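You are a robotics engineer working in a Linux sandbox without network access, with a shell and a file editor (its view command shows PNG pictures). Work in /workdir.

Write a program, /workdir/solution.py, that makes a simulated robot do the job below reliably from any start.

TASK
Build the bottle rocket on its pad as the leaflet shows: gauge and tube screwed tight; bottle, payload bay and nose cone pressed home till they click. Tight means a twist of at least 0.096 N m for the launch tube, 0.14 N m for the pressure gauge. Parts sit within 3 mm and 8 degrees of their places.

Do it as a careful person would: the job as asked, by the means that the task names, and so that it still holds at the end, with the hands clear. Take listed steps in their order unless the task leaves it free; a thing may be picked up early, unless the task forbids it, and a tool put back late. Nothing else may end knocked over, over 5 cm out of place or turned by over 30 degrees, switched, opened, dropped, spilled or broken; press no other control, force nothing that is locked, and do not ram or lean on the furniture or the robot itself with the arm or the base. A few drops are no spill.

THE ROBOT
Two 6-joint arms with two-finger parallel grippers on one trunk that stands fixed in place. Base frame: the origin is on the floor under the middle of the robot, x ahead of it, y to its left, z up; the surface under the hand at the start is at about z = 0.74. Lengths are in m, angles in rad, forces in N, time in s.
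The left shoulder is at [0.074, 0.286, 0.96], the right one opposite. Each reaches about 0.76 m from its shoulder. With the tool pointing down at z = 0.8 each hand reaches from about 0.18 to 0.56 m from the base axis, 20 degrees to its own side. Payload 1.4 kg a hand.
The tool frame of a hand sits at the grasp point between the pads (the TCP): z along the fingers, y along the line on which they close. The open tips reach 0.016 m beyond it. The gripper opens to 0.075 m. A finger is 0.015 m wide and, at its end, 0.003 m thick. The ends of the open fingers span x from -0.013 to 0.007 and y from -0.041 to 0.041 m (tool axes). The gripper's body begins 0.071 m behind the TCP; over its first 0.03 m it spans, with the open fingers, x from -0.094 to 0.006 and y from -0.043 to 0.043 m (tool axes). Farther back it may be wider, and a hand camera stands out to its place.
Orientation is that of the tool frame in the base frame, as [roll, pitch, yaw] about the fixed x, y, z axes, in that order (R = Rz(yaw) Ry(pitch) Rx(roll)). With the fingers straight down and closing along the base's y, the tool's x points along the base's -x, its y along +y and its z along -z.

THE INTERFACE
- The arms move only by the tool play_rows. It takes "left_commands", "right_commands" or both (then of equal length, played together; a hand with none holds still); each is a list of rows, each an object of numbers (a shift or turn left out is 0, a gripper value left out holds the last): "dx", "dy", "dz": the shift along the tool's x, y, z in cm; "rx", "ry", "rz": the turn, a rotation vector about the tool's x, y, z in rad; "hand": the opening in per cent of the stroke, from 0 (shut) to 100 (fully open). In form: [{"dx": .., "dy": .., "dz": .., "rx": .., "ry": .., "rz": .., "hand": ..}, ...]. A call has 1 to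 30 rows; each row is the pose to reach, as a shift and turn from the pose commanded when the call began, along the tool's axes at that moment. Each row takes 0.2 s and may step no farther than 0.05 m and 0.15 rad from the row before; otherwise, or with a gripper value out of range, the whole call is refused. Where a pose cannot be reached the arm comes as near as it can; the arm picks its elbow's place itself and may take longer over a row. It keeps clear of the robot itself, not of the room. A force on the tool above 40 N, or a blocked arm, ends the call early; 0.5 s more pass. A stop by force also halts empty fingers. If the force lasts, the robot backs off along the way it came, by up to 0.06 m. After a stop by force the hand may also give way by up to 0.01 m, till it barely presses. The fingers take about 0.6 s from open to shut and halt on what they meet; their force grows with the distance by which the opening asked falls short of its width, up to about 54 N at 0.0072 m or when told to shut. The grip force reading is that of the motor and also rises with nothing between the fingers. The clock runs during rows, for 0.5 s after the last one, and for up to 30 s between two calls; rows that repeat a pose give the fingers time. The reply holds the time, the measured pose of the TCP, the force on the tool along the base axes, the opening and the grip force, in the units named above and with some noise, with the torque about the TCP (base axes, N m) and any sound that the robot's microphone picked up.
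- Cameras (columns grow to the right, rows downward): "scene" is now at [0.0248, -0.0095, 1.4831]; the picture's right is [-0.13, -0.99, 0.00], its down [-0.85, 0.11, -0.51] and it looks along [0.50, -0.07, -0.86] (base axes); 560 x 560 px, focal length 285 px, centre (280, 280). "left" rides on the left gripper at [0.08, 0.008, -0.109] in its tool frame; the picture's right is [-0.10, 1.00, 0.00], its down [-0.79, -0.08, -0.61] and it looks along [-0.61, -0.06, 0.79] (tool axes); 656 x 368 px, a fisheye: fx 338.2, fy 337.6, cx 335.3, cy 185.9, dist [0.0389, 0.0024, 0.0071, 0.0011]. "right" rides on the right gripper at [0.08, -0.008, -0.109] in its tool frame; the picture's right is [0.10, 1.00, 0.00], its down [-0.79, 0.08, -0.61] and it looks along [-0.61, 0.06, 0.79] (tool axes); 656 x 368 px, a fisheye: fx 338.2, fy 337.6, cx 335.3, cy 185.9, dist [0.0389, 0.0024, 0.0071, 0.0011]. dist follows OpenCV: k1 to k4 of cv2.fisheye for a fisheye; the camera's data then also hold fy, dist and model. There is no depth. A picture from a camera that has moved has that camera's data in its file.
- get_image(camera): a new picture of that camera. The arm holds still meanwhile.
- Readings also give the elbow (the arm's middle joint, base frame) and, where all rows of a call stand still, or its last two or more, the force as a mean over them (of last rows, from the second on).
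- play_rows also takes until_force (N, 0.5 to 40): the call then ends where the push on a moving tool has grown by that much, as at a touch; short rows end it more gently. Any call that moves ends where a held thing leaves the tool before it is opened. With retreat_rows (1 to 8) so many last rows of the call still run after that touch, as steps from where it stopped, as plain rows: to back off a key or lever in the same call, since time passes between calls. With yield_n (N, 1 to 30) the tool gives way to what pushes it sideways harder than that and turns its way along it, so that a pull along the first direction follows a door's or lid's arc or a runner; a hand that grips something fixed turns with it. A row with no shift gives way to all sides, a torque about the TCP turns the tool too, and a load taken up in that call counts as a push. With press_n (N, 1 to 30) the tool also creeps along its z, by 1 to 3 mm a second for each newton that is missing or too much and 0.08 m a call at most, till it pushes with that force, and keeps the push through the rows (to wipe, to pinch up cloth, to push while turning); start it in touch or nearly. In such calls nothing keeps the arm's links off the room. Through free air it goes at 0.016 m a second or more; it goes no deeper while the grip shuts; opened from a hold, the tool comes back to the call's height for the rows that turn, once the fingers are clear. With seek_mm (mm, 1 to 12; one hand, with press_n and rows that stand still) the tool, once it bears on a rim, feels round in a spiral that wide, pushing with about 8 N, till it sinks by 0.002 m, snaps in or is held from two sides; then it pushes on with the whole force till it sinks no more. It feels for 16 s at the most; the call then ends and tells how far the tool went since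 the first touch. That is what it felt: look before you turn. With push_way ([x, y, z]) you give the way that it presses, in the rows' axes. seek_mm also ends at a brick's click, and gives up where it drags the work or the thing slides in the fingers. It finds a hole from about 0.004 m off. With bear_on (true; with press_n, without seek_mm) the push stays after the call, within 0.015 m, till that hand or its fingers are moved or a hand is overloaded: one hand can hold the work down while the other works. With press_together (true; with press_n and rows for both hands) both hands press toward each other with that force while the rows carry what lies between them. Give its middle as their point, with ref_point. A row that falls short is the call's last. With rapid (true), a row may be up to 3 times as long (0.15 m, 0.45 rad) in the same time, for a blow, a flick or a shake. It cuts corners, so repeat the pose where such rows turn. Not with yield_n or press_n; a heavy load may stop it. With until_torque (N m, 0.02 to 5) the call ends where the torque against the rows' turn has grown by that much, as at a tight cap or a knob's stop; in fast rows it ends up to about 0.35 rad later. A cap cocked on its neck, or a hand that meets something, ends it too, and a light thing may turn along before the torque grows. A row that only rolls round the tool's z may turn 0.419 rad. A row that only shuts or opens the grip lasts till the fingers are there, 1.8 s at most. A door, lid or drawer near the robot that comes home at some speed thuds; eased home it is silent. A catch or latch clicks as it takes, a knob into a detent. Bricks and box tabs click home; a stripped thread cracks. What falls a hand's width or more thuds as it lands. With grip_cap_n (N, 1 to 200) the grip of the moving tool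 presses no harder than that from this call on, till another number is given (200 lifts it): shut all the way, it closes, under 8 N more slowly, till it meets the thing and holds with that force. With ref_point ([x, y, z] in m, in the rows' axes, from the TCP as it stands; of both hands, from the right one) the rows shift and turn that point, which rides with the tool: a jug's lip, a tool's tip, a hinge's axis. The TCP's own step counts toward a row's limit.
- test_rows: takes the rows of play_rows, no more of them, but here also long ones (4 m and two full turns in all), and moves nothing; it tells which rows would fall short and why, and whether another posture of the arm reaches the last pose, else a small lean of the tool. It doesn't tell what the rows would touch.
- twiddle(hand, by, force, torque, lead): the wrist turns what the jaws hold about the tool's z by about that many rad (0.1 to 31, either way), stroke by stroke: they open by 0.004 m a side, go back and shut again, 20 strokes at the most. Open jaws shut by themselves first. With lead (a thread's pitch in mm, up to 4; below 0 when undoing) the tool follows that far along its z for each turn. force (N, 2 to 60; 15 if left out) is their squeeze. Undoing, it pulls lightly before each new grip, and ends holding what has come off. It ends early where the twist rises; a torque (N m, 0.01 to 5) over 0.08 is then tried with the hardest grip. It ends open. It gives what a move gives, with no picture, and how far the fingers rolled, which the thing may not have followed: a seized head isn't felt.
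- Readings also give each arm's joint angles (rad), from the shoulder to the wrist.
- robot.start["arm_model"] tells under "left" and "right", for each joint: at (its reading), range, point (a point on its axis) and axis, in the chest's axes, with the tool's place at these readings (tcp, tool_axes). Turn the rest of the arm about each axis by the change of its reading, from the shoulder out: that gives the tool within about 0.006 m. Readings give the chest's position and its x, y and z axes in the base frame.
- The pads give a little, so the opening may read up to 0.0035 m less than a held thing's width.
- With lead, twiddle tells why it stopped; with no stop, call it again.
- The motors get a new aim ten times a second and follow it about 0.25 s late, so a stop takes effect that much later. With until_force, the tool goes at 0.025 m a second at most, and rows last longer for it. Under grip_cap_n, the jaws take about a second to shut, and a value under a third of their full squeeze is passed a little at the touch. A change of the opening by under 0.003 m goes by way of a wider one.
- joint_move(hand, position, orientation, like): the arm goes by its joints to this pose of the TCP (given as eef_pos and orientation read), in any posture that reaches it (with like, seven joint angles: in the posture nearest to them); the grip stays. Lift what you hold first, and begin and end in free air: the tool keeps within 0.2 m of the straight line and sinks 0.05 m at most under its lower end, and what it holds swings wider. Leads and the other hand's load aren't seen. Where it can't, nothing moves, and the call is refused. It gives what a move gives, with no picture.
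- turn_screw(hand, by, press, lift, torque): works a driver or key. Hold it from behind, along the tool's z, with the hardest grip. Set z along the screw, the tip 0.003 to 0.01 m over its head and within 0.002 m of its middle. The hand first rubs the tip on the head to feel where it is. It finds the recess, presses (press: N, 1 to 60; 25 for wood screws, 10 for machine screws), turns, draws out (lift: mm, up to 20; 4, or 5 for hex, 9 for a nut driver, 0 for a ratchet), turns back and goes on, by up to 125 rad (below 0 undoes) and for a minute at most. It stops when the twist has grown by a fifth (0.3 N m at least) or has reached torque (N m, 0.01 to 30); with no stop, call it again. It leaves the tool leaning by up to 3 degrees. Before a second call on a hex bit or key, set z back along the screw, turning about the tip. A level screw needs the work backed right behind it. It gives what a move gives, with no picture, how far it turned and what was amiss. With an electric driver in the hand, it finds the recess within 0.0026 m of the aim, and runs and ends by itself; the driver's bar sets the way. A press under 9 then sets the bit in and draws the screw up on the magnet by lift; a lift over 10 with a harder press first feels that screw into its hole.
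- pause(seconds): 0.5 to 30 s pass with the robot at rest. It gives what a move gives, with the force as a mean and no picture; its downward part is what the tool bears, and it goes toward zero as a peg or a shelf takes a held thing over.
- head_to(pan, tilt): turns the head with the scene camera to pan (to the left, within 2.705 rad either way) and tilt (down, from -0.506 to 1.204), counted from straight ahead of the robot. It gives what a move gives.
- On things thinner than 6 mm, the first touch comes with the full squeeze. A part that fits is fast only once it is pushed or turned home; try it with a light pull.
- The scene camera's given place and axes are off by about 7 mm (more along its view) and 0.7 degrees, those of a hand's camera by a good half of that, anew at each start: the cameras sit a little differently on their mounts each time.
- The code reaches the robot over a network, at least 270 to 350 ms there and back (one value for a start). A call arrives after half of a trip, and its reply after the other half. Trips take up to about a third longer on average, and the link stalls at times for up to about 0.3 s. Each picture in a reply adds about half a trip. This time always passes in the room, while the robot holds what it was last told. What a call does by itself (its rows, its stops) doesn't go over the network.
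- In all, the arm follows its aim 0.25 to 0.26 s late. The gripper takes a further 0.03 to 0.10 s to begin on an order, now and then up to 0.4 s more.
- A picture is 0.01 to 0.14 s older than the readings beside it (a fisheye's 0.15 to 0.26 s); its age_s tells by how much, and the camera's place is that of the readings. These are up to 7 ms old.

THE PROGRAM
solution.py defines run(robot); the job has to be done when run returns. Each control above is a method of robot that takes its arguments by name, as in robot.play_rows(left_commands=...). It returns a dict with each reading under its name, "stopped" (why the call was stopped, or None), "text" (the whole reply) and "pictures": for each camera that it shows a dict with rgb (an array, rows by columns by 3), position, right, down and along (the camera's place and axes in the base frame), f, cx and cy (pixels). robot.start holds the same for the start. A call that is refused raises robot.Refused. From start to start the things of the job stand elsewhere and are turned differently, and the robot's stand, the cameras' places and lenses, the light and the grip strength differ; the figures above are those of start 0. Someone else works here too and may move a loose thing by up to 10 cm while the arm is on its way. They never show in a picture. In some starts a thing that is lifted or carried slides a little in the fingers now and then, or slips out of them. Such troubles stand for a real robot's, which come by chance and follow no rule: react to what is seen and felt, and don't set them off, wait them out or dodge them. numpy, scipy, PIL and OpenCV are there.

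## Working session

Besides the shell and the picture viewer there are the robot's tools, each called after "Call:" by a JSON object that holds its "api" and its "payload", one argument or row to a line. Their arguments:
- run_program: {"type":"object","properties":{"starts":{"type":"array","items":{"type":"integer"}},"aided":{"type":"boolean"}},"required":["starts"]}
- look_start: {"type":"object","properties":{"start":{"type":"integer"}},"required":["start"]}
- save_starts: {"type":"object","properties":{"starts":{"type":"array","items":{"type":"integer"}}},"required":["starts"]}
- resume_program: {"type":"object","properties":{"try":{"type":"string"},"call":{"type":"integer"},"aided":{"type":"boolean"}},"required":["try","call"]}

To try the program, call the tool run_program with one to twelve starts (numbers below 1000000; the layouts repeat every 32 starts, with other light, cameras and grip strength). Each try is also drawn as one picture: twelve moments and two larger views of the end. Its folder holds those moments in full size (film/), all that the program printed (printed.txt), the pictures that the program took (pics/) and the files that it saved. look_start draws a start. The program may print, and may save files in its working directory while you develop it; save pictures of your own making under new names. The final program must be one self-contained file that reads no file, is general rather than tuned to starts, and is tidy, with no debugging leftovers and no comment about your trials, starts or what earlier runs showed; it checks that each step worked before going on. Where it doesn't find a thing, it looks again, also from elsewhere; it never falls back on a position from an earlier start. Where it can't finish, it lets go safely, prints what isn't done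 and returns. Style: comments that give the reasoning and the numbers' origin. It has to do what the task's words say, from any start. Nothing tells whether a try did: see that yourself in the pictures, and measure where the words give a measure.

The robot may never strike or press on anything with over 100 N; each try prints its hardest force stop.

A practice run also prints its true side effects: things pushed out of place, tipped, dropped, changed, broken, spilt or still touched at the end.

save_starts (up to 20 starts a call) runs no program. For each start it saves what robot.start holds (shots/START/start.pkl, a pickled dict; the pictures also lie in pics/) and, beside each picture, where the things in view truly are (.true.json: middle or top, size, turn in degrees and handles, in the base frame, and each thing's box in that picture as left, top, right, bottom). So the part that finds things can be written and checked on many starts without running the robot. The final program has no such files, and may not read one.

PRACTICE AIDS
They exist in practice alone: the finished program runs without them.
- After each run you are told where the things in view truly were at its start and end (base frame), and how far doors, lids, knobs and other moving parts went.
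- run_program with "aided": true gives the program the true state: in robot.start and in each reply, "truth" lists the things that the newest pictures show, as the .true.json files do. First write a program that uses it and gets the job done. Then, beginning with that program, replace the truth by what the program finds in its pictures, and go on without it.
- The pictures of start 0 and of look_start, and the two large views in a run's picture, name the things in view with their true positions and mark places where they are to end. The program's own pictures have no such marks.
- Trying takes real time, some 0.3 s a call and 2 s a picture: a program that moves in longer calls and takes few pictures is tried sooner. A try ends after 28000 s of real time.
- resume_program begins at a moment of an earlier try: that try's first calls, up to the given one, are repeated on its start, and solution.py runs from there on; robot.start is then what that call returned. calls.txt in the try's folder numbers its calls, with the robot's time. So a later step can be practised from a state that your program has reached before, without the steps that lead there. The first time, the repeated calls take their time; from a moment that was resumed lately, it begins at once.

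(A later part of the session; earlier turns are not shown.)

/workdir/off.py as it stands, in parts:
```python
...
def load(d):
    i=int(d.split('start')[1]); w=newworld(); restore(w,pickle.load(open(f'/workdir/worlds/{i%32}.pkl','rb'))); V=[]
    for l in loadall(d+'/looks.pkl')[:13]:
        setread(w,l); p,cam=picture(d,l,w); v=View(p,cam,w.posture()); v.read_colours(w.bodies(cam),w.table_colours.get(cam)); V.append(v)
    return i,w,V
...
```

Call:
{"api": "run_program", "payload": {
  "starts": [194,199,202,203,204,205,206,207,209,211,213,214],
  "aided": true
}}

```text
start 194: the program ran to its end; ended at 661 s after 349 calls; force stops 0; side effects: none; picture: runs/061_start194/film.png
truly, at the start (base frame, m): launch pad middle [0.405, 0.109, 0.761], turned -86.0 degrees; neck seal middle [0.453, 0.283, 0.744], turned -124.0 degrees; release collar middle [0.585, 0.324, 0.763], turned 147.0 degrees; fin can middle [0.264, 0.22, 0.771], turned -78.0 degrees; rocket fin middle [0.282, -0.104, 0.778], turned -88.0 degrees; rocket fin middle [0.324, -0.102, 0.778], turned -88.0 degrees; rocket fin middle [0.366, -0.101, 0.778], turned -88.0 degrees; rocket fin middle [0.408, -0.099, 0.778], turned -88.0 degrees; ballast weight middle [0.493, -0.09, 0.749], turned 115.0 degrees; rolled parachute middle [0.512, -0.229, 0.757], turned -77.0 degrees; launch tube middle [0.418, 0.372, 0.793], turned -95.0 degrees; rocket bottle middle [0.325, 0.468, 0.809], turned -31.0 degrees; payload bay middle [0.269, 0.057, 0.756], turned -164.0 degrees; nose cone middle [0.579, 0.016, 0.786], turned -24.0 degrees; pressure gauge middle [0.546, 0.117, 0.754], turned 59.0 degrees; fin holder middle [0.345, -0.099, 0.747], turned -88.0 degrees
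truly, at the end (base frame, m): launch pad middle [0.404, 0.109, 0.761], turned -86.0 degrees; neck seal middle [0.4, 0.146, 0.859], turned -72.0 degrees; release collar middle [0.585, 0.324, 0.763], turned 147.0 degrees; fin can middle [0.264, 0.22, 0.771], turned -78.0 degrees; rocket fin middle [0.324, -0.102, 0.778], turned -88.0 degrees; rocket fin middle [0.366, -0.101, 0.778], turned -88.0 degrees; rocket fin middle [0.408, -0.099, 0.778], turned -88.0 degrees; ballast weight middle [0.493, -0.09, 0.749], turned 115.0 degrees; rolled parachute middle [0.512, -0.229, 0.757], turned -77.0 degrees; launch tube middle [0.401, 0.147, 0.814], turned -96.0 degrees; rocket bottle middle [0.325, 0.468, 0.809], turned -31.0 degrees; payload bay middle [0.269, 0.057, 0.756], turned -164.0 degrees; nose cone middle [0.579, 0.016, 0.786], turned -24.0 degrees; pressure gauge middle [0.374, 0.035, 0.776], turned 82.0 degrees; fin holder middle [0.345, -0.099, 0.747], turned -88.0 degrees; bottle holder middle [0.422, 0.421, 0.751], turned -95.0 degrees
29 gauge+; 59 screw gauge; 158 tube+; 189 screw tube; 250 seal+; 276 !the seal is no longer between the fingers; 276 seal; 293 !the seal is not well between the fingers; 311 !the seal is not well between the fingers; 329 !the seal is not well between the fingers; 349 !the seal is not well between the fingers; END Enough() | cpu 42 real 14 min

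start 199: the program ran to its end; ended at 720 s after 378 calls; force stops 0; side effects: none; picture: runs/061_start199/film.png
truly, at the start (base frame, m): launch pad middle [0.45, 0.038, 0.761], turned -90.0 degrees; neck seal middle [0.693, 0.126, 0.744], turned -123.0 degrees; release collar middle [0.449, 0.249, 0.763], turned 94.0 degrees; fin can middle [0.318, 0.314, 0.771], turned -30.0 degrees; rocket fin middle [0.35, -0.186, 0.778], turned -73.0 degrees; rocket fin middle [0.39, -0.174, 0.778], turned -73.0 degrees; rocket fin middle [0.43, -0.161, 0.778], turned -73.0 degrees; rocket fin middle [0.47, -0.149, 0.778], turned -73.0 degrees; ballast weight middle [0.317, -0.054, 0.749], turned 156.0 degrees; rolled parachute middle [0.585, 0.068, 0.757], turned 61.0 degrees; launch tube middle [0.595, 0.202, 0.793], turned -89.0 degrees; rocket bottle middle [0.556, 0.476, 0.809], turned 88.0 degrees; payload bay middle [0.488, -0.286, 0.756], turned 72.0 degrees; nose cone middle [0.331, -0.349, 0.786], turned -164.0 degrees; pressure gauge middle [0.324, 0.181, 0.754], turned 63.0 degrees; fin holder middle [0.409, -0.165, 0.747], turned -73.0 degrees
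truly, at the end (base frame, m): launch pad middle [0.449, 0.038, 0.761], turned -90.0 degrees; neck seal middle [0.417, 0.097, 0.766], turned 134.0 degrees; release collar middle [0.449, 0.249, 0.763], turned 94.0 degrees; fin can middle [0.318, 0.314, 0.771], turned -30.0 degrees; rocket fin middle [0.35, -0.186, 0.778], turned -73.0 degrees; rocket fin middle [0.39, -0.174, 0.778], turned -73.0 degrees; rocket fin middle [0.43, -0.161, 0.778], turned -73.0 degrees; rocket fin middle [0.47, -0.149, 0.778], turned -73.0 degrees; ballast weight middle [0.317, -0.054, 0.749], turned 156.0 degrees; rolled parachute middle [0.585, 0.068, 0.757], turned 61.0 degrees; launch tube middle [0.449, 0.076, 0.814], turned -69.0 degrees; rocket bottle middle [0.556, 0.476, 0.809], turned 88.0 degrees; payload bay middle [0.488, -0.286, 0.756], turned 72.0 degrees; nose cone middle [0.331, -0.349, 0.786], turned -164.0 degrees; pressure gauge middle [0.414, -0.034, 0.776], turned 126.0 degrees; bottle holder middle [0.593, 0.252, 0.751], turned -89.0 degrees
29 gauge+; 58 screw gauge; 139 tube+; 174 screw tube; 229 seal+; 253 !the seal is no longer between the fingers; 282 !the seal is no longer between the fingers; 314 !the seal is no longer between the fingers; 346 !the seal is no longer between the fingers; 378 !the seal is no longer between the fingers; END Enough() | cpu 56 real 17 min

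start 202: the program ran to its end; ended at 675 s after 328 calls; force stops 0; side effects: none; picture: runs/061_start202/film.png
truly, at the start (base frame, m): launch pad middle [0.321, 0.035, 0.761], turned 177.0 degrees; neck seal middle [0.326, 0.208, 0.744], turned -159.0 degrees; release collar middle [0.543, 0.139, 0.763], turned -1.0 degrees; fin can middle [0.288, 0.318, 0.771], turned 149.0 degrees; rocket fin middle [0.306, -0.181, 0.778], turned -69.0 degrees; rocket fin middle [0.345, -0.166, 0.778], turned -69.0 degrees; rocket fin middle [0.385, -0.151, 0.778], turned -69.0 degrees; rocket fin middle [0.424, -0.137, 0.778], turned -69.0 degrees; ballast weight middle [0.317, -0.385, 0.749], turned 111.0 degrees; rolled parachute middle [0.322, -0.292, 0.757], turned 165.0 degrees; launch tube middle [0.498, 0.306, 0.793], turned -95.0 degrees; rocket bottle middle [0.424, 0.176, 0.809], turned 134.0 degrees; payload bay middle [0.534, 0.026, 0.756], turned -171.0 degrees; nose cone middle [0.535, -0.118, 0.786], turned 145.0 degrees; pressure gauge middle [0.41, 0.288, 0.754], turned 101.0 degrees; fin holder middle [0.364, -0.156, 0.747], turned -69.0 degrees
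truly, at the end (base frame, m): launch pad middle [0.321, 0.035, 0.761], turned 178.0 degrees; neck seal middle [0.36, 0.034, 0.859], turned 178.0 degrees; release collar middle [0.543, 0.139, 0.763], turned -1.0 degrees; fin can middle [0.288, 0.318, 0.771], turned 149.0 degrees; rocket fin middle [0.306, -0.181, 0.778], turned -69.0 degrees; rocket fin middle [0.345, -0.166, 0.778], turned -69.0 degrees; rocket fin middle [0.385, -0.151, 0.778], turned -69.0 degrees; rocket fin middle [0.424, -0.137, 0.778], turned -69.0 degrees; ballast weight middle [0.317, -0.385, 0.749], turned 111.0 degrees; rolled parachute middle [0.322, -0.292, 0.757], turned 165.0 degrees; launch tube middle [0.358, 0.034, 0.814], turned -92.0 degrees; rocket bottle middle [0.424, 0.176, 0.809], turned 134.0 degrees; payload bay middle [0.534, 0.026, 0.756], turned -171.0 degrees; nose cone middle [0.535, -0.118, 0.786], turned 145.0 degrees; pressure gauge middle [0.25, 0.073, 0.776], turned 30.0 degrees; fin holder middle [0.364, -0.156, 0.747], turned -69.0 degrees
29 gauge+; 58 screw gauge; 141 tube+; 170 screw tube; 225 seal+; 252 !the seal is no longer between the fingers; 252 seal; 272 !the seal is not well between the fingers; 291 !the seal is not well between the fingers; 310 !the seal is not well between the fingers; 328 !the seal is not well between the fingers; END Enough() | cpu 46 real 15 min

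start 203: the program ran to its end; ended at 788 s after 404 calls; force stops 0; side effects: none; picture: runs/061_start203/film.png
truly, at the start (base frame, m): launch pad middle [0.473, 0.004, 0.761], turned -34.0 degrees; neck seal middle [0.399, 0.216, 0.744], turned -139.0 degrees; release collar middle [0.57, 0.407, 0.763], turned -49.0 degrees; fin can middle [0.412, 0.414, 0.771], turned 104.0 degrees; rocket fin middle [0.488, -0.195, 0.778], turned -114.0 degrees; rocket fin middle [0.526, -0.212, 0.778], turned -114.0 degrees; rocket fin middle [0.564, -0.229, 0.778], turned -114.0 degrees; rocket fin middle [0.603, -0.246, 0.778], turned -114.0 degrees; ballast weight middle [0.707, -0.101, 0.749], turned 168.0 degrees; rolled parachute middle [0.39, -0.297, 0.757], turned -173.0 degrees; launch tube middle [0.648, 0.184, 0.793], turned -90.0 degrees; rocket bottle middle [0.509, 0.197, 0.809], turned -156.0 degrees; payload bay middle [0.698, -0.005, 0.756], turned 104.0 degrees; nose cone middle [0.698, -0.401, 0.786], turned 25.0 degrees; pressure gauge middle [0.556, 0.321, 0.754], turned -107.0 degrees
truly, at the end (base frame, m): launch pad middle [0.472, 0.004, 0.761], turned -34.0 degrees; neck seal middle [0.398, 0.039, 0.766], turned -151.0 degrees; release collar middle [0.521, 0.466, 0.763], turned -43.0 degrees; fin can middle [0.412, 0.414, 0.771], turned 104.0 degrees; rocket fin middle [0.488, -0.195, 0.778], turned -114.0 degrees; rocket fin middle [0.526, -0.212, 0.778], turned -114.0 degrees; rocket fin middle [0.564, -0.229, 0.778], turned -114.0 degrees; rocket fin middle [0.603, -0.246, 0.778], turned -114.0 degrees; ballast weight middle [0.707, -0.101, 0.749], turned 168.0 degrees; rolled parachute middle [0.39,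 -0.297, 0.757], turned -173.0 degrees; launch tube middle [0.441, 0.025, 0.814], turned -26.0 degrees; rocket bottle middle [0.509, 0.197, 0.809], turned -156.0 degrees; payload bay middle [0.698, -0.005, 0.756], turned 104.0 degrees; nose cone middle [0.698, -0.401, 0.786], turned 25.0 degrees; pressure gauge middle [0.512, -0.066, 0.776], turned -113.0 degrees; fin holder middle [0.546, -0.218, 0.747], turned -114.0 degrees
29 gauge++; 71 screw gauge; 165 tube+; 199 screw tube; 266 seal+; 290 !the seal is no longer between the fingers; 320 !the seal is no longer between the fingers; 351 !the seal is no longer between the fingers; 382 !the seal is no longer between the fingers; 382 seal; 404 !the seal is not well between the fingers; END Enough() | cpu 64 real 18 min

start 204: the program ran to its end; ended at 923 s after 434 calls; force stops 0; side effects: none; picture: runs/061_start204/film.png
truly, at the start (base frame, m): launch pad middle [0.35, 0.088, 0.761], turned -90.0 degrees; neck seal middle [0.228, 0.058, 0.744], turned -54.0 degrees; release collar middle [0.275, 0.282, 0.763], turned 8.0 degrees; fin can middle [0.452, 0.478, 0.771], turned 1.0 degrees; rocket fin middle [0.252, -0.102, 0.778], turned -90.0 degrees; rocket fin middle [0.294, -0.102, 0.778], turned -90.0 degrees; rocket fin middle [0.336, -0.102, 0.778], turned -90.0 degrees; rocket fin middle [0.378, -0.102, 0.778], turned -90.0 degrees; ballast weight middle [0.468, -0.146, 0.749], turned -136.0 degrees; rolled parachute middle [0.28, -0.203, 0.757], turned -144.0 degrees; launch tube middle [0.431, 0.271, 0.793], turned -96.0 degrees; rocket bottle middle [0.485, 0.13, 0.809], turned -59.0 degrees; payload bay middle [0.35, -0.333, 0.756], turned 101.0 degrees; nose cone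 middle [0.479, 0.003, 0.786], turned -63.0 degrees; pressure gauge middle [0.528, 0.326, 0.754], turned 101.0 degrees; fin holder middle [0.315, -0.1, 0.747], turned -90.0 degrees
truly, at the end (base frame, m): launch pad middle [0.35, 0.088, 0.761], turned -90.0 degrees; neck seal middle [0.354, 0.127, 0.859], turned -84.0 degrees; release collar middle [0.275, 0.282, 0.763], turned 8.0 degrees; fin can middle [0.452, 0.478, 0.771], turned 1.0 degrees; rocket fin middle [0.252, -0.102, 0.778], turned -90.0 degrees; rocket fin middle [0.294, -0.102, 0.778], turned -90.0 degrees; rocket fin middle [0.336, -0.102, 0.778], turned -90.0 degrees; rocket fin middle [0.378, -0.102, 0.778], turned -90.0 degrees; ballast weight middle [0.468, -0.146, 0.749], turned -136.0 degrees; rolled parachute middle [0.28, -0.203, 0.757], turned -144.0 degrees; launch tube middle [0.35, 0.125, 0.814], turned -80.0 degrees; rocket bottle middle [0.485, 0.13, 0.809], turned -59.0 degrees; payload bay middle [0.35, -0.333, 0.756], turned 101.0 degrees; nose cone middle [0.479, 0.003, 0.786], turned -63.0 degrees; pressure gauge middle [0.315, 0.015, 0.776], turned 93.0 degrees; bottle holder middle [0.436, 0.32, 0.751], turned -97.0 degrees
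29 gauge+; 58 screw gauge; 136 tube+; 169 screw tube; 226 seal+; 254 !the seal is no longer between the fingers; 254 seal; 260 !no way to bring the seal to its place; 266 seek seal; 309 !the seal is not well between the fingers; 309 seal; 315 seek seal; 358 !the seal is not well between the fingers; 358 seal; 385 !the seal is no longer between the fingers; 390 seek seal; 434 !the seal is not well between the fingers; END Enough() | cpu 133 real 20 min

start 205: the program ran to its end; ended at 921 s after 459 calls; force stops 0; side effects: none; picture: runs/061_start205/film.png
truly, at the start (base frame, m): launch pad middle [0.428, -0.102, 0.761], turned -84.0 degrees; neck seal middle [0.345, 0.108, 0.744], turned -78.0 degrees; release collar middle [0.594, -0.078, 0.763], turned -160.0 degrees; fin can middle [0.424, 0.195, 0.771], turned -73.0 degrees; rocket fin middle [0.377, -0.302, 0.778], turned -86.0 degrees; rocket fin middle [0.419, -0.299, 0.778], turned -86.0 degrees; rocket fin middle [0.461, -0.296, 0.778], turned -86.0 degrees; rocket fin middle [0.503, -0.293, 0.778], turned -86.0 degrees; ballast weight middle [0.619, -0.492, 0.749], turned -24.0 degrees; rolled parachute middle [0.573, -0.274, 0.757], turned 32.0 degrees; launch tube middle [0.578, 0.027, 0.793], turned -82.0 degrees; rocket bottle middle [0.439, 0.086, 0.809], turned -142.0 degrees; payload bay middle [0.615, -0.402, 0.756], turned -113.0 degrees; nose cone middle [0.399, -0.467, 0.786], turned -24.0 degrees; pressure gauge middle [0.284, -0.207, 0.754], turned 96.0 degrees; fin holder middle [0.44, -0.295, 0.747], turned -86.0 degrees
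truly, at the end (base frame, m): launch pad middle [0.433, -0.105, 0.761], turned -86.0 degrees; neck seal middle [0.408, -0.094, 0.766], turned 46.0 degrees; release collar middle [0.594, -0.078, 0.763], turned -160.0 degrees; fin can middle [0.424, 0.195, 0.771], turned -73.0 degrees; rocket fin middle [0.377, -0.302, 0.778], turned -86.0 degrees; rocket fin middle [0.419, -0.299, 0.778], turned -86.0 degrees; rocket fin middle [0.461, -0.296, 0.778], turned -86.0 degrees; rocket fin middle [0.503, -0.293, 0.778], turned -86.0 degrees; ballast weight middle [0.619, -0.492, 0.749], turned -24.0 degrees; rolled parachute middle [0.573, -0.274, 0.757], turned 32.0 degrees; launch tube middle [0.43, -0.067, 0.814], turned 25.0 degrees; rocket bottle middle [0.439, 0.086, 0.809], turned -142.0 degrees; payload bay middle [0.615, -0.402, 0.756], turned -113.0 degrees; nose cone middle [0.399, -0.467, 0.786], turned -24.0 degrees; pressure gauge middle [0.404, -0.18, 0.776], turned 131.0 degrees; fin holder middle [0.44, -0.295, 0.747], turned -86.0 degrees
0 FLIPTEST; 29 gauge+; 56 screw gauge; 134 tube+; 185 screw tube; 206 !the tube does not get tight; 206 tube; 206 screw tube; 220 !the tube does not get tight; 220 tube+; 265 screw tube; 322 seal+; 348 !the seal is no longer between the fingers; 348 seal; 371 !the seal is not well between the fingers; 397 !the seal is no longer between the fingers; 397 seal+; 430 !the seal is no longer between the fingers; 459 !the seal is no longer between the fingers; END Enough() | cpu 73 real 20 min

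start 206: the program ran to its end; ended at 531 s after 328 calls; force stops 0; side effects: br tube is still touched; picture: runs/061_start206/film.png
truly, at the start (base frame, m): launch pad middle [0.516, -0.093, 0.761], turned -84.0 degrees; neck seal middle [0.679, -0.14, 0.744], turned -179.0 degrees; release collar middle [0.372, -0.143, 0.763], turned 160.0 degrees; fin can middle [0.389, 0.215, 0.771], turned -66.0 degrees; rocket fin middle [0.462, -0.323, 0.778], turned -96.0 degrees; rocket fin middle [0.504, -0.327, 0.778], turned -96.0 degrees; rocket fin middle [0.546, -0.332, 0.778], turned -96.0 degrees; rocket fin middle [0.587, -0.336, 0.778], turned -96.0 degrees; ballast weight middle [0.405, -0.514, 0.749], turned 160.0 degrees; rolled parachute middle [0.355, -0.291, 0.757], turned -68.0 degrees; launch tube middle [0.741, 0.075, 0.793], turned -100.0 degrees; rocket bottle middle [0.55, 0.16, 0.809], turned -160.0 degrees; payload bay middle [0.683, -0.342, 0.756], turned 1.0 degrees; nose cone middle [0.537, -0.466, 0.786], turned -37.0 degrees; pressure gauge middle [0.38, 0.055, 0.754], turned -174.0 degrees
truly, at the end (base frame, m): launch pad middle [0.516, -0.093, 0.761], turned -84.0 degrees; neck seal middle [0.679, -0.14, 0.744], turned -179.0 degrees; release collar middle [0.372, -0.143, 0.763], turned 160.0 degrees; fin can middle [0.389, 0.215, 0.771], turned -66.0 degrees; rocket fin middle [0.462, -0.323, 0.778], turned -96.0 degrees; rocket fin middle [0.504, -0.327, 0.778], turned -96.0 degrees; rocket fin middle [0.546, -0.332, 0.778], turned -96.0 degrees; rocket fin middle [0.587, -0.336, 0.778], turned -96.0 degrees; ballast weight middle [0.405, -0.514, 0.749], turned 160.0 degrees; rolled parachute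 middle [0.355, -0.291, 0.757], turned -68.0 degrees; launch tube middle [0.516, -0.065, 0.842], turned -155.0 degrees; rocket bottle middle [0.55, 0.16, 0.809], turned -160.0 degrees; payload bay middle [0.683, -0.342, 0.756], turned 1.0 degrees; nose cone middle [0.537, -0.466, 0.786], turned -37.0 degrees; pressure gauge middle [0.488, -0.168, 0.776], turned -169.0 degrees; fin holder middle [0.525, -0.327, 0.747], turned -96.0 degrees
29 gauge+; 57 screw gauge; 133 tube++++++++++++; 284 !the tube does not go in; 288 tube; 291 !the tube does not sit in the hand as it did; 294 aside tube; 294 !no way to bring the tube to its place; 297 tube; 299 !the tube does not sit in the hand as it did; 307 aside tube; 307 !no way to bring the tube to its place; 310 tube; 312 !the tube does not sit in the hand as it did; 320 aside tube; 320 !no way to bring the tube to its place; 323 tube; 325 !the tube does not sit in the hand as it did; END Trouble('the tube does not sit in the hand as it did') | cpu 67 real 14 min

start 207: the program ran to its end; ended at 753 s after 415 calls; force stops 0; side effects: none; picture: runs/061_start207/film.png
truly, at the start (base frame, m): launch pad middle [0.485, -0.114, 0.761], turned -92.0 degrees; neck seal middle [0.638, -0.129, 0.744], turned -2.0 degrees; release collar middle [0.447, 0.1, 0.763], turned -106.0 degrees; fin can middle [0.449, 0.211, 0.771], turned -143.0 degrees; rocket fin middle [0.356, -0.313, 0.778], turned -87.0 degrees; rocket fin middle [0.398, -0.311, 0.778], turned -87.0 degrees; rocket fin middle [0.44, -0.309, 0.778], turned -87.0 degrees; rocket fin middle [0.482, -0.307, 0.778], turned -87.0 degrees; ballast weight middle [0.352, -0.162, 0.749], turned -138.0 degrees; rolled parachute middle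 [0.649, -0.247, 0.757], turned 174.0 degrees; launch tube middle [0.71, 0.076, 0.793], turned -109.0 degrees; rocket bottle middle [0.718, 0.308, 0.809], turned 174.0 degrees; payload bay middle [0.646, -0.331, 0.756], turned 30.0 degrees; nose cone middle [0.497, -0.412, 0.786], turned -126.0 degrees; pressure gauge middle [0.552, 0.111, 0.754], turned -176.0 degrees; fin holder middle [0.419, -0.308, 0.747], turned -87.0 degrees
truly, at the end (base frame, m): launch pad middle [0.484, -0.114, 0.761], turned -93.0 degrees; neck seal middle [0.439, -0.077, 0.766], turned -83.0 degrees; release collar middle [0.447, 0.1, 0.763], turned -106.0 degrees; fin can middle [0.449, 0.211, 0.771], turned -143.0 degrees; rocket fin middle [0.356, -0.313, 0.778], turned -87.0 degrees; rocket fin middle [0.398, -0.311, 0.778], turned -87.0 degrees; rocket fin middle [0.44, -0.309, 0.778], turned -87.0 degrees; rocket fin middle [0.482, -0.307, 0.778], turned -87.0 degrees; ballast weight middle [0.352, -0.162, 0.749], turned -138.0 degrees; rolled parachute middle [0.649, -0.247, 0.757], turned 174.0 degrees; launch tube middle [0.486, -0.077, 0.814], turned -103.0 degrees; rocket bottle middle [0.718, 0.308, 0.809], turned 174.0 degrees; payload bay middle [0.646, -0.331, 0.756], turned 30.0 degrees; nose cone middle [0.497, -0.412, 0.786], turned -126.0 degrees; pressure gauge middle [0.446, -0.185, 0.776], turned 163.0 degrees; fin holder middle [0.419, -0.308, 0.747], turned -87.0 degrees
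29 gauge++; 71 screw gauge; 153 tube++; 202 screw tube; 287 seal+; 312 !the seal is no longer between the fingers; 312 seal; 331 !the seal is not well between the fingers; 331 seal+; 359 !the seal is no longer between the fingers; 393 !the seal is no longer between the fingers; 393 seal; 415 !the seal is no longer between the fingers; END Enough() | cpu 57 real 16 min

start 209: the program ran to its end; ended at 845 s after 434 calls; force stops 0; side effects: none; picture: runs/061_start209/film.png
truly, at the start (base frame, m): launch pad middle [0.455, -0.037, 0.761], turned 174.0 degrees; neck seal middle [0.717, -0.012, 0.744], turned -165.0 degrees; release collar middle [0.381, 0.212, 0.763], turned -141.0 degrees; fin can middle [0.453, 0.361, 0.771], turned 79.0 degrees; rocket fin middle [0.454, -0.248, 0.778], turned -80.0 degrees; rocket fin middle [0.495, -0.241, 0.778], turned -80.0 degrees; rocket fin middle [0.537, -0.234, 0.778], turned -80.0 degrees; rocket fin middle [0.578, -0.227, 0.778], turned -80.0 degrees; ballast weight middle [0.581, -0.44, 0.749], turned -59.0 degrees; rolled parachute middle [0.58, -0.348, 0.757], turned -106.0 degrees; launch tube middle [0.648, 0.246, 0.793], turned -109.0 degrees; rocket bottle middle [0.731, 0.089, 0.809], turned 93.0 degrees; payload bay middle [0.671, -0.092, 0.756], turned 94.0 degrees; nose cone middle [0.409, -0.418, 0.786], turned -54.0 degrees; pressure gauge middle [0.504, 0.174, 0.754], turned -33.0 degrees; fin holder middle [0.515, -0.235, 0.747], turned -80.0 degrees
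truly, at the end (base frame, m): launch pad middle [0.455, -0.036, 0.761], turned 173.0 degrees; neck seal middle [0.462, 0.001, 0.766], turned 137.0 degrees; release collar middle [0.381, 0.212, 0.763], turned -141.0 degrees; fin can middle [0.453, 0.361, 0.771], turned 79.0 degrees; rocket fin middle [0.454, -0.248, 0.778], turned -80.0 degrees; rocket fin middle [0.495, -0.241, 0.778], turned -80.0 degrees; rocket fin middle [0.537, -0.234, 0.778], turned -80.0 degrees; rocket fin middle [0.578, -0.227, 0.778], turned -80.0 degrees; ballast weight middle [0.581, -0.44, 0.749], turned -59.0 degrees; rolled parachute middle [0.58, -0.348, 0.757], turned -106.0 degrees; launch tube middle [0.492, -0.04, 0.814], turned -87.0 degrees; rocket bottle middle [0.731, 0.089, 0.809], turned 93.0 degrees; payload bay middle [0.671, -0.092, 0.756], turned 94.0 degrees; nose cone middle [0.409, -0.418, 0.786], turned -54.0 degrees; pressure gauge middle [0.387, 0.008, 0.776], turned -21.0 degrees; fin holder middle [0.515, -0.235, 0.747], turned -80.0 degrees
29 gauge+; 57 screw gauge; 140 tube++; 188 screw tube; 280 seal; 280 rake seal; 294 seek seal; 326 !the seal has moved; 326 seal; 328 seal+; 370 !the seal is no longer between the fingers; 402 !the seal is no longer between the fingers; 434 !the seal is no longer between the fingers; END Enough() | cpu 75 real 18 min

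start 211: the program ran to its end; ended at 859 s after 393 calls; force stops 0; side effects: none; picture: runs/061_start211/film.png
truly, at the start (base frame, m): launch pad middle [0.371, 0.032, 0.761], turned -91.0 degrees; neck seal middle [0.27, 0.413, 0.744], turned 105.0 degrees; release collar middle [0.273, 0.224, 0.763], turned 59.0 degrees; fin can middle [0.365, 0.336, 0.771], turned -158.0 degrees; rocket fin middle [0.269, -0.205, 0.778], turned -76.0 degrees; rocket fin middle [0.31, -0.195, 0.778], turned -76.0 degrees; rocket fin middle [0.351, -0.186, 0.778], turned -76.0 degrees; rocket fin middle [0.391, -0.176, 0.778], turned -76.0 degrees; ballast weight middle [0.28, -0.294, 0.749], turned -103.0 degrees; rolled parachute middle [0.262, -0.005, 0.757], turned -150.0 degrees; launch tube middle [0.579, 0.195, 0.793], turned -66.0 degrees; rocket bottle middle [0.478, 0.406, 0.766], turned 42.0 degrees; payload bay middle [0.546, -0.046, 0.756], turned -40.0 degrees; nose cone middle [0.415, -0.314, 0.786], turned -137.0 degrees; pressure gauge middle [0.256, 0.076, 0.754], turned -39.0 degrees; fin holder middle [0.33, -0.188, 0.747], turned -76.0 degrees
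truly, at the end (base frame, m): launch pad middle [0.371, 0.032, 0.761], turned -91.0 degrees; neck seal middle [0.371, 0.069, 0.859], turned -51.0 degrees; release collar middle [0.273, 0.224, 0.763], turned 59.0 degrees; fin can middle [0.365, 0.336, 0.771], turned -158.0 degrees; rocket fin middle [0.269, -0.205, 0.778], turned -76.0 degrees; rocket fin middle [0.31, -0.195, 0.778], turned -76.0 degrees; rocket fin middle [0.351, -0.186, 0.778], turned -76.0 degrees; rocket fin middle [0.391, -0.176, 0.778], turned -76.0 degrees; ballast weight middle [0.28, -0.294, 0.749], turned -103.0 degrees; rolled parachute middle [0.262, -0.005, 0.757], turned -150.0 degrees; launch tube middle [0.372, 0.07, 0.814], turned -52.0 degrees; rocket bottle middle [0.478, 0.406, 0.766], turned 42.0 degrees; payload bay middle [0.546, -0.046, 0.756], turned -40.0 degrees; nose cone middle [0.415, -0.314, 0.786], turned -137.0 degrees; pressure gauge middle [0.334, -0.039, 0.776], turned -21.0 degrees; fin holder middle [0.33, -0.188, 0.747], turned -76.0 degrees
29 gauge+; 59 screw gauge; 145 tube+; 176 screw tube; 234 seal; 251 !the seal is no longer between the fingers; 251 seek seal; 283 !the seal is not to be seen; 283 seal; 283 seek seal; 315 !the seal is not to be seen; 315 seal; 315 seek seal; 347 !the seal is not to be seen; 347 seal; 347 seek seal; 393 !the seal is no longer between the fingers; END Enough() | cpu 116 real 18 min

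start 213: the program ran to its end; ended at 1035 s after 523 calls; force stops 0; side effects: none; picture: runs/061_start213/film.png
truly, at the start (base frame, m): launch pad middle [0.404, 0.006, 0.761], turned -178.0 degrees; neck seal middle [0.29, 0.365, 0.744], turned -162.0 degrees; release collar middle [0.3, 0.185, 0.763], turned 68.0 degrees; fin can middle [0.381, 0.357, 0.771], turned 63.0 degrees; rocket fin middle [0.247, -0.167, 0.778], turned -85.0 degrees; rocket fin middle [0.289, -0.163, 0.778], turned -85.0 degrees; rocket fin middle [0.331, -0.16, 0.778], turned -85.0 degrees; rocket fin middle [0.373, -0.156, 0.778], turned -85.0 degrees; ballast weight middle [0.279, -0.305, 0.749], turned 21.0 degrees; rolled parachute middle [0.464, -0.239, 0.757], turned 86.0 degrees; launch tube middle [0.578, 0.279, 0.793], turned -64.0 degrees; rocket bottle middle [0.47, 0.143, 0.809], turned -5.0 degrees; payload bay middle [0.471, -0.396, 0.756], turned -169.0 degrees; nose cone middle [0.488, -0.136, 0.786], turned 13.0 degrees; pressure gauge middle [0.447, 0.217, 0.754], turned -170.0 degrees; fin holder middle [0.31, -0.159, 0.747], turned -85.0 degrees
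truly, at the end (base frame, m): launch pad middle [0.405, 0.006, 0.761], turned -178.0 degrees; neck seal middle [0.403, 0.058, 0.766], turned -64.0 degrees; release collar middle [0.3, 0.185, 0.763], turned 68.0 degrees; fin can middle [0.381, 0.357, 0.771], turned 63.0 degrees; rocket fin middle [0.247, -0.167, 0.778], turned -85.0 degrees; rocket fin middle [0.289, -0.163, 0.778], turned -85.0 degrees; rocket fin middle [0.331, -0.16, 0.778], turned -85.0 degrees; rocket fin middle [0.373, -0.156, 0.778], turned -85.0 degrees; ballast weight middle [0.279, -0.305, 0.749], turned 21.0 degrees; rolled parachute middle [0.464, -0.239, 0.757], turned 86.0 degrees; launch tube middle [0.442, 0.007, 0.814], turned -158.0 degrees; rocket bottle middle [0.506, 0.228, 0.809], turned -24.0 degrees; payload bay middle [0.471, -0.396, 0.756], turned -169.0 degrees; nose cone middle [0.488, -0.136, 0.786], turned 13.0 degrees; pressure gauge middle [0.331, 0.038, 0.776], turned 138.0 degrees; fin holder middle [0.31, -0.159, 0.747], turned -85.0 degrees
0 FLIPTEST; 29 gauge+; 60 screw gauge; 140 tube+; 191 screw tube; 219 !the tube does not get tight; 219 tube; 219 screw tube; 240 !the tube does not get tight; 240 tube+; 287 screw tube; 358 seal+; 381 !the seal is no longer between the fingers; 410 !the seal is no longer between the fingers; 410 seal; 418 aside bottle++; 467 !the seal is no longer between the fingers; 467 seal+; 495 !the seal is no longer between the fingers; 523 !the seal is no longer between the fingers; END Enough() | cpu 90 real 22 min

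start 214: the program ran to its end; ended at 802 s after 413 calls; force stops 0; side effects: none; picture: runs/061_start214/film.png
truly, at the start (base frame, m): launch pad middle [0.487, 0.051, 0.761], turned -89.0 degrees; neck seal middle [0.201, 0.229, 0.744], turned 156.0 degrees; release collar middle [0.239, 0.399, 0.763], turned 82.0 degrees; fin can middle [0.319, 0.033, 0.771], turned -55.0 degrees; rocket fin middle [0.205, -0.141, 0.778], turned -85.0 degrees; rocket fin middle [0.247, -0.137, 0.778], turned -85.0 degrees; rocket fin middle [0.288, -0.133, 0.778], turned -85.0 degrees; rocket fin middle [0.33, -0.13, 0.778], turned -85.0 degrees; ballast weight middle [0.207, 0.113, 0.749], turned 94.0 degrees; rolled parachute middle [0.271, -0.266, 0.757], turned -147.0 degrees; launch tube middle [0.386, 0.336, 0.793], turned -102.0 degrees; rocket bottle middle [0.31, 0.157, 0.809], turned -164.0 degrees; payload bay middle [0.291, -0.383, 0.756], turned -67.0 degrees; nose cone middle [0.406, -0.28, 0.786], turned 45.0 degrees; pressure gauge middle [0.219, 0.3, 0.754], turned 25.0 degrees; fin holder middle [0.267, -0.133, 0.747], turned -85.0 degrees
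truly, at the end (base frame, m): launch pad middle [0.491, 0.05, 0.761], turned -91.0 degrees; neck seal middle [0.449, 0.073, 0.766], turned -6.0 degrees; release collar middle [0.239, 0.399, 0.763], turned 82.0 degrees; fin can middle [0.319, 0.033, 0.771], turned -55.0 degrees; rocket fin middle [0.205, -0.141, 0.778], turned -85.0 degrees; rocket fin middle [0.247, -0.137, 0.778], turned -85.0 degrees; rocket fin middle [0.288, -0.133, 0.778], turned -85.0 degrees; rocket fin middle [0.33, -0.13, 0.778], turned -85.0 degrees; ballast weight middle [0.207, 0.113, 0.749], turned 94.0 degrees; rolled parachute middle [0.271, -0.266, 0.757], turned -147.0 degrees; launch tube middle [0.491, 0.088, 0.814], turned -101.0 degrees; rocket bottle middle [0.502, -0.211, 0.809], turned 107.0 degrees; payload bay middle [0.291, -0.383, 0.756], turned -67.0 degrees; nose cone middle [0.406, -0.28, 0.786], turned 45.0 degrees; pressure gauge middle [0.455, -0.022, 0.776], turned 121.0 degrees; fin holder middle [0.267, -0.133, 0.747], turned -85.0 degrees
29 gauge; 32 !the gauge has moved; 34 gauge+; 64 screw gauge; 146 tube+; 175 screw tube; 234 seal; 253 !the seal is not well between the fingers; 253 seek seal+; 289 !the seal is no longer between the fingers; 289 seal; 295 aside bottle++; 344 !the seal is no longer between the fingers; 344 seal+; 381 !the seal is no longer between the fingers; 413 !the seal is no longer between the fingers; END Enough() | cpu 71 real 17 min
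```

```bash
cd /workdir; export OMP_NUM_THREADS=1 OPENBLAS_NUM_THREADS=1; cat ks_out.txt | cut -c1-110 | head -40; awk -F'[][]' '$2>=262 && $2<=295' runs/061_start194/log.txt | cut -c1-170; python3 - <<'E'
import pickle,glob,numpy as np
def loadall(fn):
    f=open(fn,'rb'); out=[]
    while True:
        try: out.append(pickle.load(f))
        except EOFError: return out
for s,a,b in((194,260,294),(199,238,254),(202,238,253)):
  print(s)
  for m in loadall(f'runs/061_start{s}/moves.pkl'):
    if a<m['n']<b: print(m['n'],m['arm'][0],m['rows'],'%.1f'%(m['gap']*1e3),m['opt'] or '',end=' | ')
E
sed -n '268,276p' runs/061_start194/calls.txt
```

```text
0 ok {'calls': 491, 'rows': 2532, 'looks': 195, 'gauge': 7, 'tube': 5} 15s | tc 100 False
1 ok {'calls': 506, 'rows': 2624, 'looks': 200, 'gauge': 7, 'tube': 5} 23s | tc 90 False
2 ok {'calls': 491, 'rows': 2538, 'looks': 195, 'gauge': 7, 'tube': 5} 14s | tc 50 False
3 ok {'calls': 535, 'rows': 2747, 'looks': 206, 'gauge': 7, 'tube': 7} 22s | tc -25 False; tc 90 False; tc 90 
4 ok {'calls': 514, 'rows': 2729, 'looks': 201, 'gauge': 7, 'tube': 5} 15s | tc -45 False; tc 90 False; tc 90 
5 ok {'calls': 546, 'rows': 2571, 'looks': 209, 'gauge': 13, 'tube': 5} 17s | tc -110 False; tc -90 False
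6 ok {'calls': 496, 'rows': 2468, 'looks': 196, 'gauge': 8, 'tube': 5} 14s | tc 120 False
7 ok {'calls': 503, 'rows': 2613, 'looks': 198, 'gauge': 7, 'tube': 5} 15s | tc 70 False; tc 90 False
8 ok {'calls': 502, 'rows': 2529, 'looks': 198, 'gauge': 7, 'tube': 5} 14s | tc 100 False; tc 90 False
9 ok {'calls': 666, 'rows': 2942, 'looks': 233, 'gauge': 28, 'tube': 7} 13s | tc -90 False; tc -20 False; tc -
10 ok {'calls': 505, 'rows': 2657, 'looks': 199, 'gauge': 8, 'tube': 5} 21s | tc 80 False; tc 90 False
11 ok {'calls': 517, 'rows': 2635, 'looks': 201, 'gauge': 9, 'tube': 6} 17s | tc -130 False; tc -90 False
12 ok {'calls': 490, 'rows': 2547, 'looks': 195, 'gauge': 7, 'tube': 5} 25s | tc 80 False
13 ok {'calls': 477, 'rows': 2483, 'looks': 192, 'gauge': 7, 'tube': 5} 19s | 
14 ok {'calls': 542, 'rows': 2692, 'looks': 213, 'gauge': 7, 'tube': 7} 25s | tc 110 False; tc 40 False; leg 9
15 ok {'calls': 506, 'rows': 2466, 'looks': 199, 'gauge': 7, 'tube': 6} 14s | tc 80 False; tc 90 False
16 ok {'calls': 501, 'rows': 2542, 'looks': 198, 'gauge': 7, 'tube': 5} 27s | tc 130 False; tc 90 False
17 ok {'calls': 520, 'rows': 2666, 'looks': 203, 'gauge': 7, 'tube': 6} 28s | tc 80 False; leg 9.4 right tilt 
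18 ok {'calls': 528, 'rows': 2635, 'looks': 204, 'gauge': 10, 'tube': 5} 55s | tc 100 False; tc 10 False; tc 9
19 ok {'calls': 501, 'rows': 2549, 'looks': 198, 'gauge': 7, 'tube': 5} 113s | tc 80 False; tc 90 False
20 ok {'calls': 518, 'rows': 2532, 'looks': 202, 'gauge': 7, 'tube': 6} 83s | tc 80 False; tc 90 False; tc 20 
21 ok {'calls': 517, 'rows': 2657, 'looks': 202, 'gauge': 7, 'tube': 6} 39s | tc 80 False; tc 90 False; tc 10 
22 ok {'calls': 529, 'rows': 2726, 'looks': 206, 'gauge': 7, 'tube': 5} 28s | leg 8.8 right tilt 15 [27.  1. 7
23 ok {'calls': 603, 'rows': 2886, 'looks': 226, 'gauge': 7, 'tube': 7} 34s | leg 9.5 left tilt 30 [33. 25. 74
24 ok {'calls': 503, 'rows': 2601, 'looks': 198, 'gauge': 7, 'tube': 5} 23s | tc -100 False; tc -90 False
25 ok {'calls': 503, 'rows': 2569, 'looks': 198, 'gauge': 7, 'tube': 5} 19s | tc -130 False; tc -90 False
26 ok {'calls': 516, 'rows': 2547, 'looks': 202, 'gauge': 7, 'tube': 6} 16s | tc -30 False; tc -90 False; tc -
27 ok {'calls': 491, 'rows': 2547, 'looks': 195, 'gauge': 7, 'tube': 5} 23s | tc 90 False
28 ok {'calls': 495, 'rows': 2614, 'looks': 197, 'gauge': 7, 'tube': 5} 30s | 
29 ok {'calls': 491, 'rows': 2523, 'looks': 195, 'gauge': 7, 'tube': 5} 16s | tc -90 False
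30 ok {'calls': 524, 'rows': 2596, 'looks': 203, 'gauge': 7, 'tube': 7} 14s | tc 80 False; tc 90 False; tc 20 
31 ok {'calls': 536, 'rows': 2499, 'looks': 206, 'gauge': 10, 'tube': 7} 15s | tc 130 False; tc 60 False; tc 9
[264] gap 27.4
[266] look l | seal 0.69 e[5.7 1.1 0.5] t0/0
[266] leg 2.8 left tilt 40 goal
[268] look l | seal 0.71 e[ 5.6 -0.4  1.5] t0/1 | tube 1.10 e[ 5.6 -0.5  0. ] t0/0
[270] helper worth 2.3 far 0.25
[272] aligned seal aside [0. 0. 0.]
[273] look l | seal 0.08 e[ 4.8  0.  16.9] t0/26 | tube 0.83 e[ 5.6 -0.5  0.1] t0/0
[274]   reconsider seal 50 -1 [ 0. 17.  0. 13.  0.  0.  0.  0.  0.  0.  0.  0.  0.] [ 0. 15.  7. 17. 14.  3.  3.  6.  6.  9.  9. 12. 12.]
[274] look r | seal 0.32 e[ 4.7 -0.1  2. ] t3/26 | tube 0.80 e[ 5.6 -0.6  0.1] t0/0
[276] TROUBLE the seal is no longer between the fingers
[276] === seal
[276] home? seal [0. 0. 0.] lean 0.0 score nan
[276] helper worth 2.7 far 0.2
[278] look l | seal -0.48 e[  7.3   0.5 -72.6] t0/26
[279] look r | seal -0.07 e[  7.    0.2 -77.1] t0/26
[279] home? seal [ 0.1 -0.2 -4.5] lean 0.3 score -0.07
[279] helper worth 2.3 far 0.2
[281] look l | seal -0.34 e[  7.1   0.1 -77. ] t0/26
[282] look r | seal -0.05 e[  6.9   0.6 -78.4] t1/26
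[282] home? seal [ 0.2  0.  -5.8] lean 0.9 score -0.05
[282]   find seal [(-0.07, [0.41, 0.15]), (0.1, [0.41, 0.15]), (0.43, [0.41, 0.15]), (0.32, [0.41, 0.15]), (0.2, [0.41, 0.15]), (0.21, [0.41, 0.15]), (0.24, [0.41, 0.15])
[282] home? seal [-0.1 -0.1 73.5] lean 25.9 score 0.62
[282] leg 3.2 left tilt 20 goal
[285] look l | seal 0.40 e[ 5.1 -0.3  0.6] t26/26
[289] look l | seal 0.49 e[ 5.1 -0.2  0.6] t26/26
[291] gap 32.5
[293] TROUBLE the seal is not well between the fingers
[293] === seal
[293] home? seal [0. 0. 0.] lean 0.0 score nan
[293] helper worth 2.7 far 0.2
[295] look l | seal -0.46 e[  6.9   0.1 -72.6] t0/25
[295] home? seal [0. 0. 0.] lean 0.0 score -0.46
[295] helper worth 2.7 far 0.2
194
261 l 1 49.3  | 262 l 1 49.3  | 263 l 2 49.3  | 264 l 6 27.4 {'grip_cap_n': 4} | 265 l 4 27.4  | 267 l 10 27.4  | 269 l 1 27.4  | 270 l 1 27.4  | 271 r 20 55.7  | 272 l 2 31.4  | 275 l 2 49.3  | 276 l 4 49.3  | 277 l 4 49.3  | 280 r 8 55.7  | 283 r 26 55.7  | 284 l 12 49.3  | 286 l 1 49.3  | 287 l 2 49.3  | 288 l 5 49.3  | 290 l 1 49.3  | 291 l 6 32.5 {'grip_cap_n': 4} | 292 l 2 49.6  | 293 l 4 49.6  | 199
239 l 1 49.2  | 240 l 2 49.2  | 241 l 6 27.6 {'grip_cap_n': 4} | 242 l 4 27.3  | 244 l 9 27.3  | 246 l 1 27.3  | 247 l 1 27.3  | 248 r 15 56.4  | 249 l 2 31.5  | 252 l 2 49.5  | 253 l 4 49.5  | 202
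239 l 2 49.3  | 240 l 6 27.6 {'grip_cap_n': 4} | 241 l 5 27.6  | 243 l 7 27.6  | 245 l 1 27.6  | 246 l 1 27.6  | 247 r 17 75.0  | 248 l 2 30.7  | 251 l 2 48.7  | 252 l 4 48.7  | 268 512.8 s get_image
269 514.1 s play_rows
270 515.1 s play_rows
271 520.1 s play_rows
272 521.3 s play_rows
273 521.6 s get_image
274 522.3 s get_image
275 524.1 s play_rows
276 525.7 s play_rows
```

```bash
cd /workdir; export OMP_NUM_THREADS=1 OPENBLAS_NUM_THREADS=1; awk -F'[][]' '$2>=133 && $2<=200' runs/061_start206/log.txt | cut -c1-190 | head -70; echo; awk -F'[][]' '$2>=236 && $2<=262' runs/061_start211/log.txt | cut -c1-170; echo;  awk -F'[][]' '$2>=236 && $2<=256' runs/061_start214/log.txt | cut -c1-170
```

```text
[133] look r | gauge 0.82 e[ 7.5 -7.5  0.7] t0/0
[133] home? gauge [-0.2 -0.  -0.2] lean 0.1 score 0.82
[133] mark
[133] === tube
[133] leg 9.5 left tilt 75 goal
[137] look l | tube 0.43 e[13.2 -8.9  1.1] t0/0
[143] look l | tube 0.35 e[13.5 -9.1  1.1] t0/0
[148] gap 17.9
[150]   reconsider tube 138 8 [23. 25. 29. 23. 22. 14. 25. 15. 20.  9. 16.  3. 14.] [ 5.  8.  9. 15. 14.  7.  7. 14. 12. 20. 20. 26. 28.]
[150] look l | tube 0.42 e[  8.2 -10.   10.3] t6/1
[150] leg 3.5 left tilt 68 goal
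[152] look l | socket nan | tube 0.13 e[ 18.3 -26.1  44.8] t1/10
[154] helper worth 2.3 far 0.25
[155] aligned tube aside [0. 0. 0.]
[156] look l | socket 0.16 | tube 0.16 e[ -3.6 -10.   10.5] t5/11
[157] look r | socket 0.70 | tube -0.17 e[-3.6 -9.9 10.6] t5/11
[158]   to 24.5 h 29.6 off [8.9 9.5] [ 1.6 -1.2  0.4] F [-0.3  1.2  0.1] 
[159]   to 21.5 h 30.9 off [ 2.7 -8.2] [-1.  -1.2 -1.6] F [ 1.2 -1.3 -0.8] 
[160] look l | socket nan | tube 0.18 e[-0.3 -5.8 10.7] t2/7
[161] look r | socket 0.62 | tube -0.06 e[ 0.  -5.8 10.6] t2/7
[162]   to 18.5 h 27.9 off [ 1.5 -4.4] [-1.  -0.9 -1. ] F [ 1.8 -1.1 -0.5] 
[163]   to 15.5 h 27.8 off [ 1.8 -3.1] [-1.1 -0.9 -1. ] F [ 2.6 -2.1 -1.4] 
[164]   to 12.5 h 27.0 off [ 0.8 -3.3] [-1.1 -1.  -0.7] F [-0.2  1.  -0.2] 
[166] aligned tube aside [-0.8  0.8  0. ]
[167] look l | socket nan | tube 0.17 e[ 1.5 -5.6 10.8] t3/7
[168] look r | socket 0.77 | tube -0.14 e[ 1.5 -5.6 10.8] t3/7
[169]   to 24.5 h 39.5 off [ 0.1 -2.2] [-1.  -1.  -0.9] F [ 0.4 -1.2  1.4] 
[170]   to 21.5 h 36.2 off [-0.9 -1.6] [-0.7 -0.4 -0.6] F [-0.5 -0.3  1.3] 
[171] look l | socket nan | tube 0.20 e[ 1.9 -5.6 10.9] t1/9
[172] look r | socket 0.64 | tube -0.06 e[ 2.1 -6.6 10.7] t1/9
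[173]   to 18.5 h 33.4 off [-0.1 -0.9] [-0.5 -0.5 -0.5] F [-0.5  0.4  0.6] 
[174]   to 15.5 h 30.0 off [-1.1 -0.9] [-0.3 -0.1 -0.3] F [ 1.8 -1.3 -1.3] 
[175]   to 12.5 h 26.2 off [-0.8  0.2] [-0.1  0.2 -0.2] F [-1.4  0.8  0.6] 
[176]   to 9.5 h 24.5 off [-0.1 -0.3] [-0.2  0.1 -0.2] F [-1.2  0.   0.9] 
[177]   to 6.5 h 23.7 off [ 1.1 -1.1] [-0.4 -0.1 -0.2] F [ 1.8 -1.7  0.8] 
[179] aligned tube aside [ 0.1 -1.6  0. ]
[180] look l | socket nan | tube 0.19 e[ 1.7 -6.3 10.9] t1/10
[181] look r | socket 0.77 | tube -0.08 e[ 2.5 -6.4 10.7] t1/10
[182]   to 24.5 h 36.6 off [-0.1  2. ] [ 0.2  0.2 -0. ] F [-3.3  3.3  0.3] 
[183]   to 21.5 h 36.9 off [ 1.2 -0.1] [-0.2 -0.1 -0.2] F [-2.9  3.5  0.9] 
[185] aligned tube aside [1.2 1.5 0. ]
[186] look l | socket nan | tube 0.20 e[ 1.7 -7.  11. ] t2/10
[187] look r | socket 0.77 | tube -0.11 e[ 1.7 -7.  12. ] t2/10
[188]   to 24.5 h 39.9 off [ 1.5 -1.9] [-0.7  0.1  0.1] F [ 1.5 -0.9  0.3] 
[189]   to 21.5 h 37.1 off [ 0.7 -0.6] [-0.5 -0.2  0.1] F [ 1.  -0.4  0.3] 
[190] look l | socket nan | tube 0.19 e[ 2.  -6.7 10.9] t1/8
[191] look r | socket 0.71 | tube -0.04 e[ 2.9 -6.8 10.5] t2/8
[192]   to 18.5 h 32.9 off [-0.4  2.5] [ 0.1 -0.3  0.2] F [-1.1  1.1  0.7] 
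[193]   to 15.5 h 28.2 off [-1.   1.3] [ 0.4 -0.   0.2] F [-1.4  1.5  0.1] 
[194]   to 12.5 h 26.5 off [0.2 0.8] [ 0.4 -0.   0.2] F [-1.8  1.1  0.7] 
[195]   to 9.5 h 26.0 off [ 1.5 -0.3] [ 0.1 -0.3  0.3] F [-1.5  1.5  0.1] 
[197] aligned tube aside [-2.2 -0.4  0. ]
[198] look l | socket nan | tube 0.19 e[ 2.  -6.3 10.2] t2/9
[199] look r | socket 0.75 | tube -0.10 e[ 2.  -6.3 11.2] t2/9
[200]   to 24.5 h 38.6 off [ 1.3 -1.8] [-0.3  0.2  0. ] F [ 1.7 -2.8  0.2] 

[237] look l | seal 0.72 e[ 5.5 -3.  -0.3] t0/0
[242] look l | seal 0.73 e[ 5.6 -3.1 -0.3] t0/0
[245] gap 27.3
[247] look l | seal 0.62 e[ 4.8 -3.1  1.6] t0/0
[247] leg 2.8 left tilt 21 goal
[249]   reconsider seal 159 16 [30. 42. 18. 43.  4. 26. 28. 28. 22.  8.  8.  0.  0.] [ 5.  9.  1. 13. 12.  6.  3.  3.  1.  2.  4. 14. 14.]
[249] look l | seal 0.70 e[-1.6 -8.8 -9.7] t6/0 | tube 1.24 e[ 0.3 -6.6 -0.3] t0/0
[251] TROUBLE the seal is no longer between the fingers
[251] === seal
[251] === seek seal
[258]   find seal [(0.15, [0.19, 0.51])] None
[262]   find seal [(0.23, [0.19, 0.31]), (0.15, [0.19, 0.51]), (0.18, [0.19, 0.57])] None

[237] look l | seal 0.73 e[ 3.3  2.1 -0.2] t0/0
[246] look l | seal 0.68 e[ 3.3  2.1 -0.2] t0/0
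[251] gap 38.0
[253] TROUBLE the seal is not well between the fingers
[253] === seal
[253] === seek seal
```

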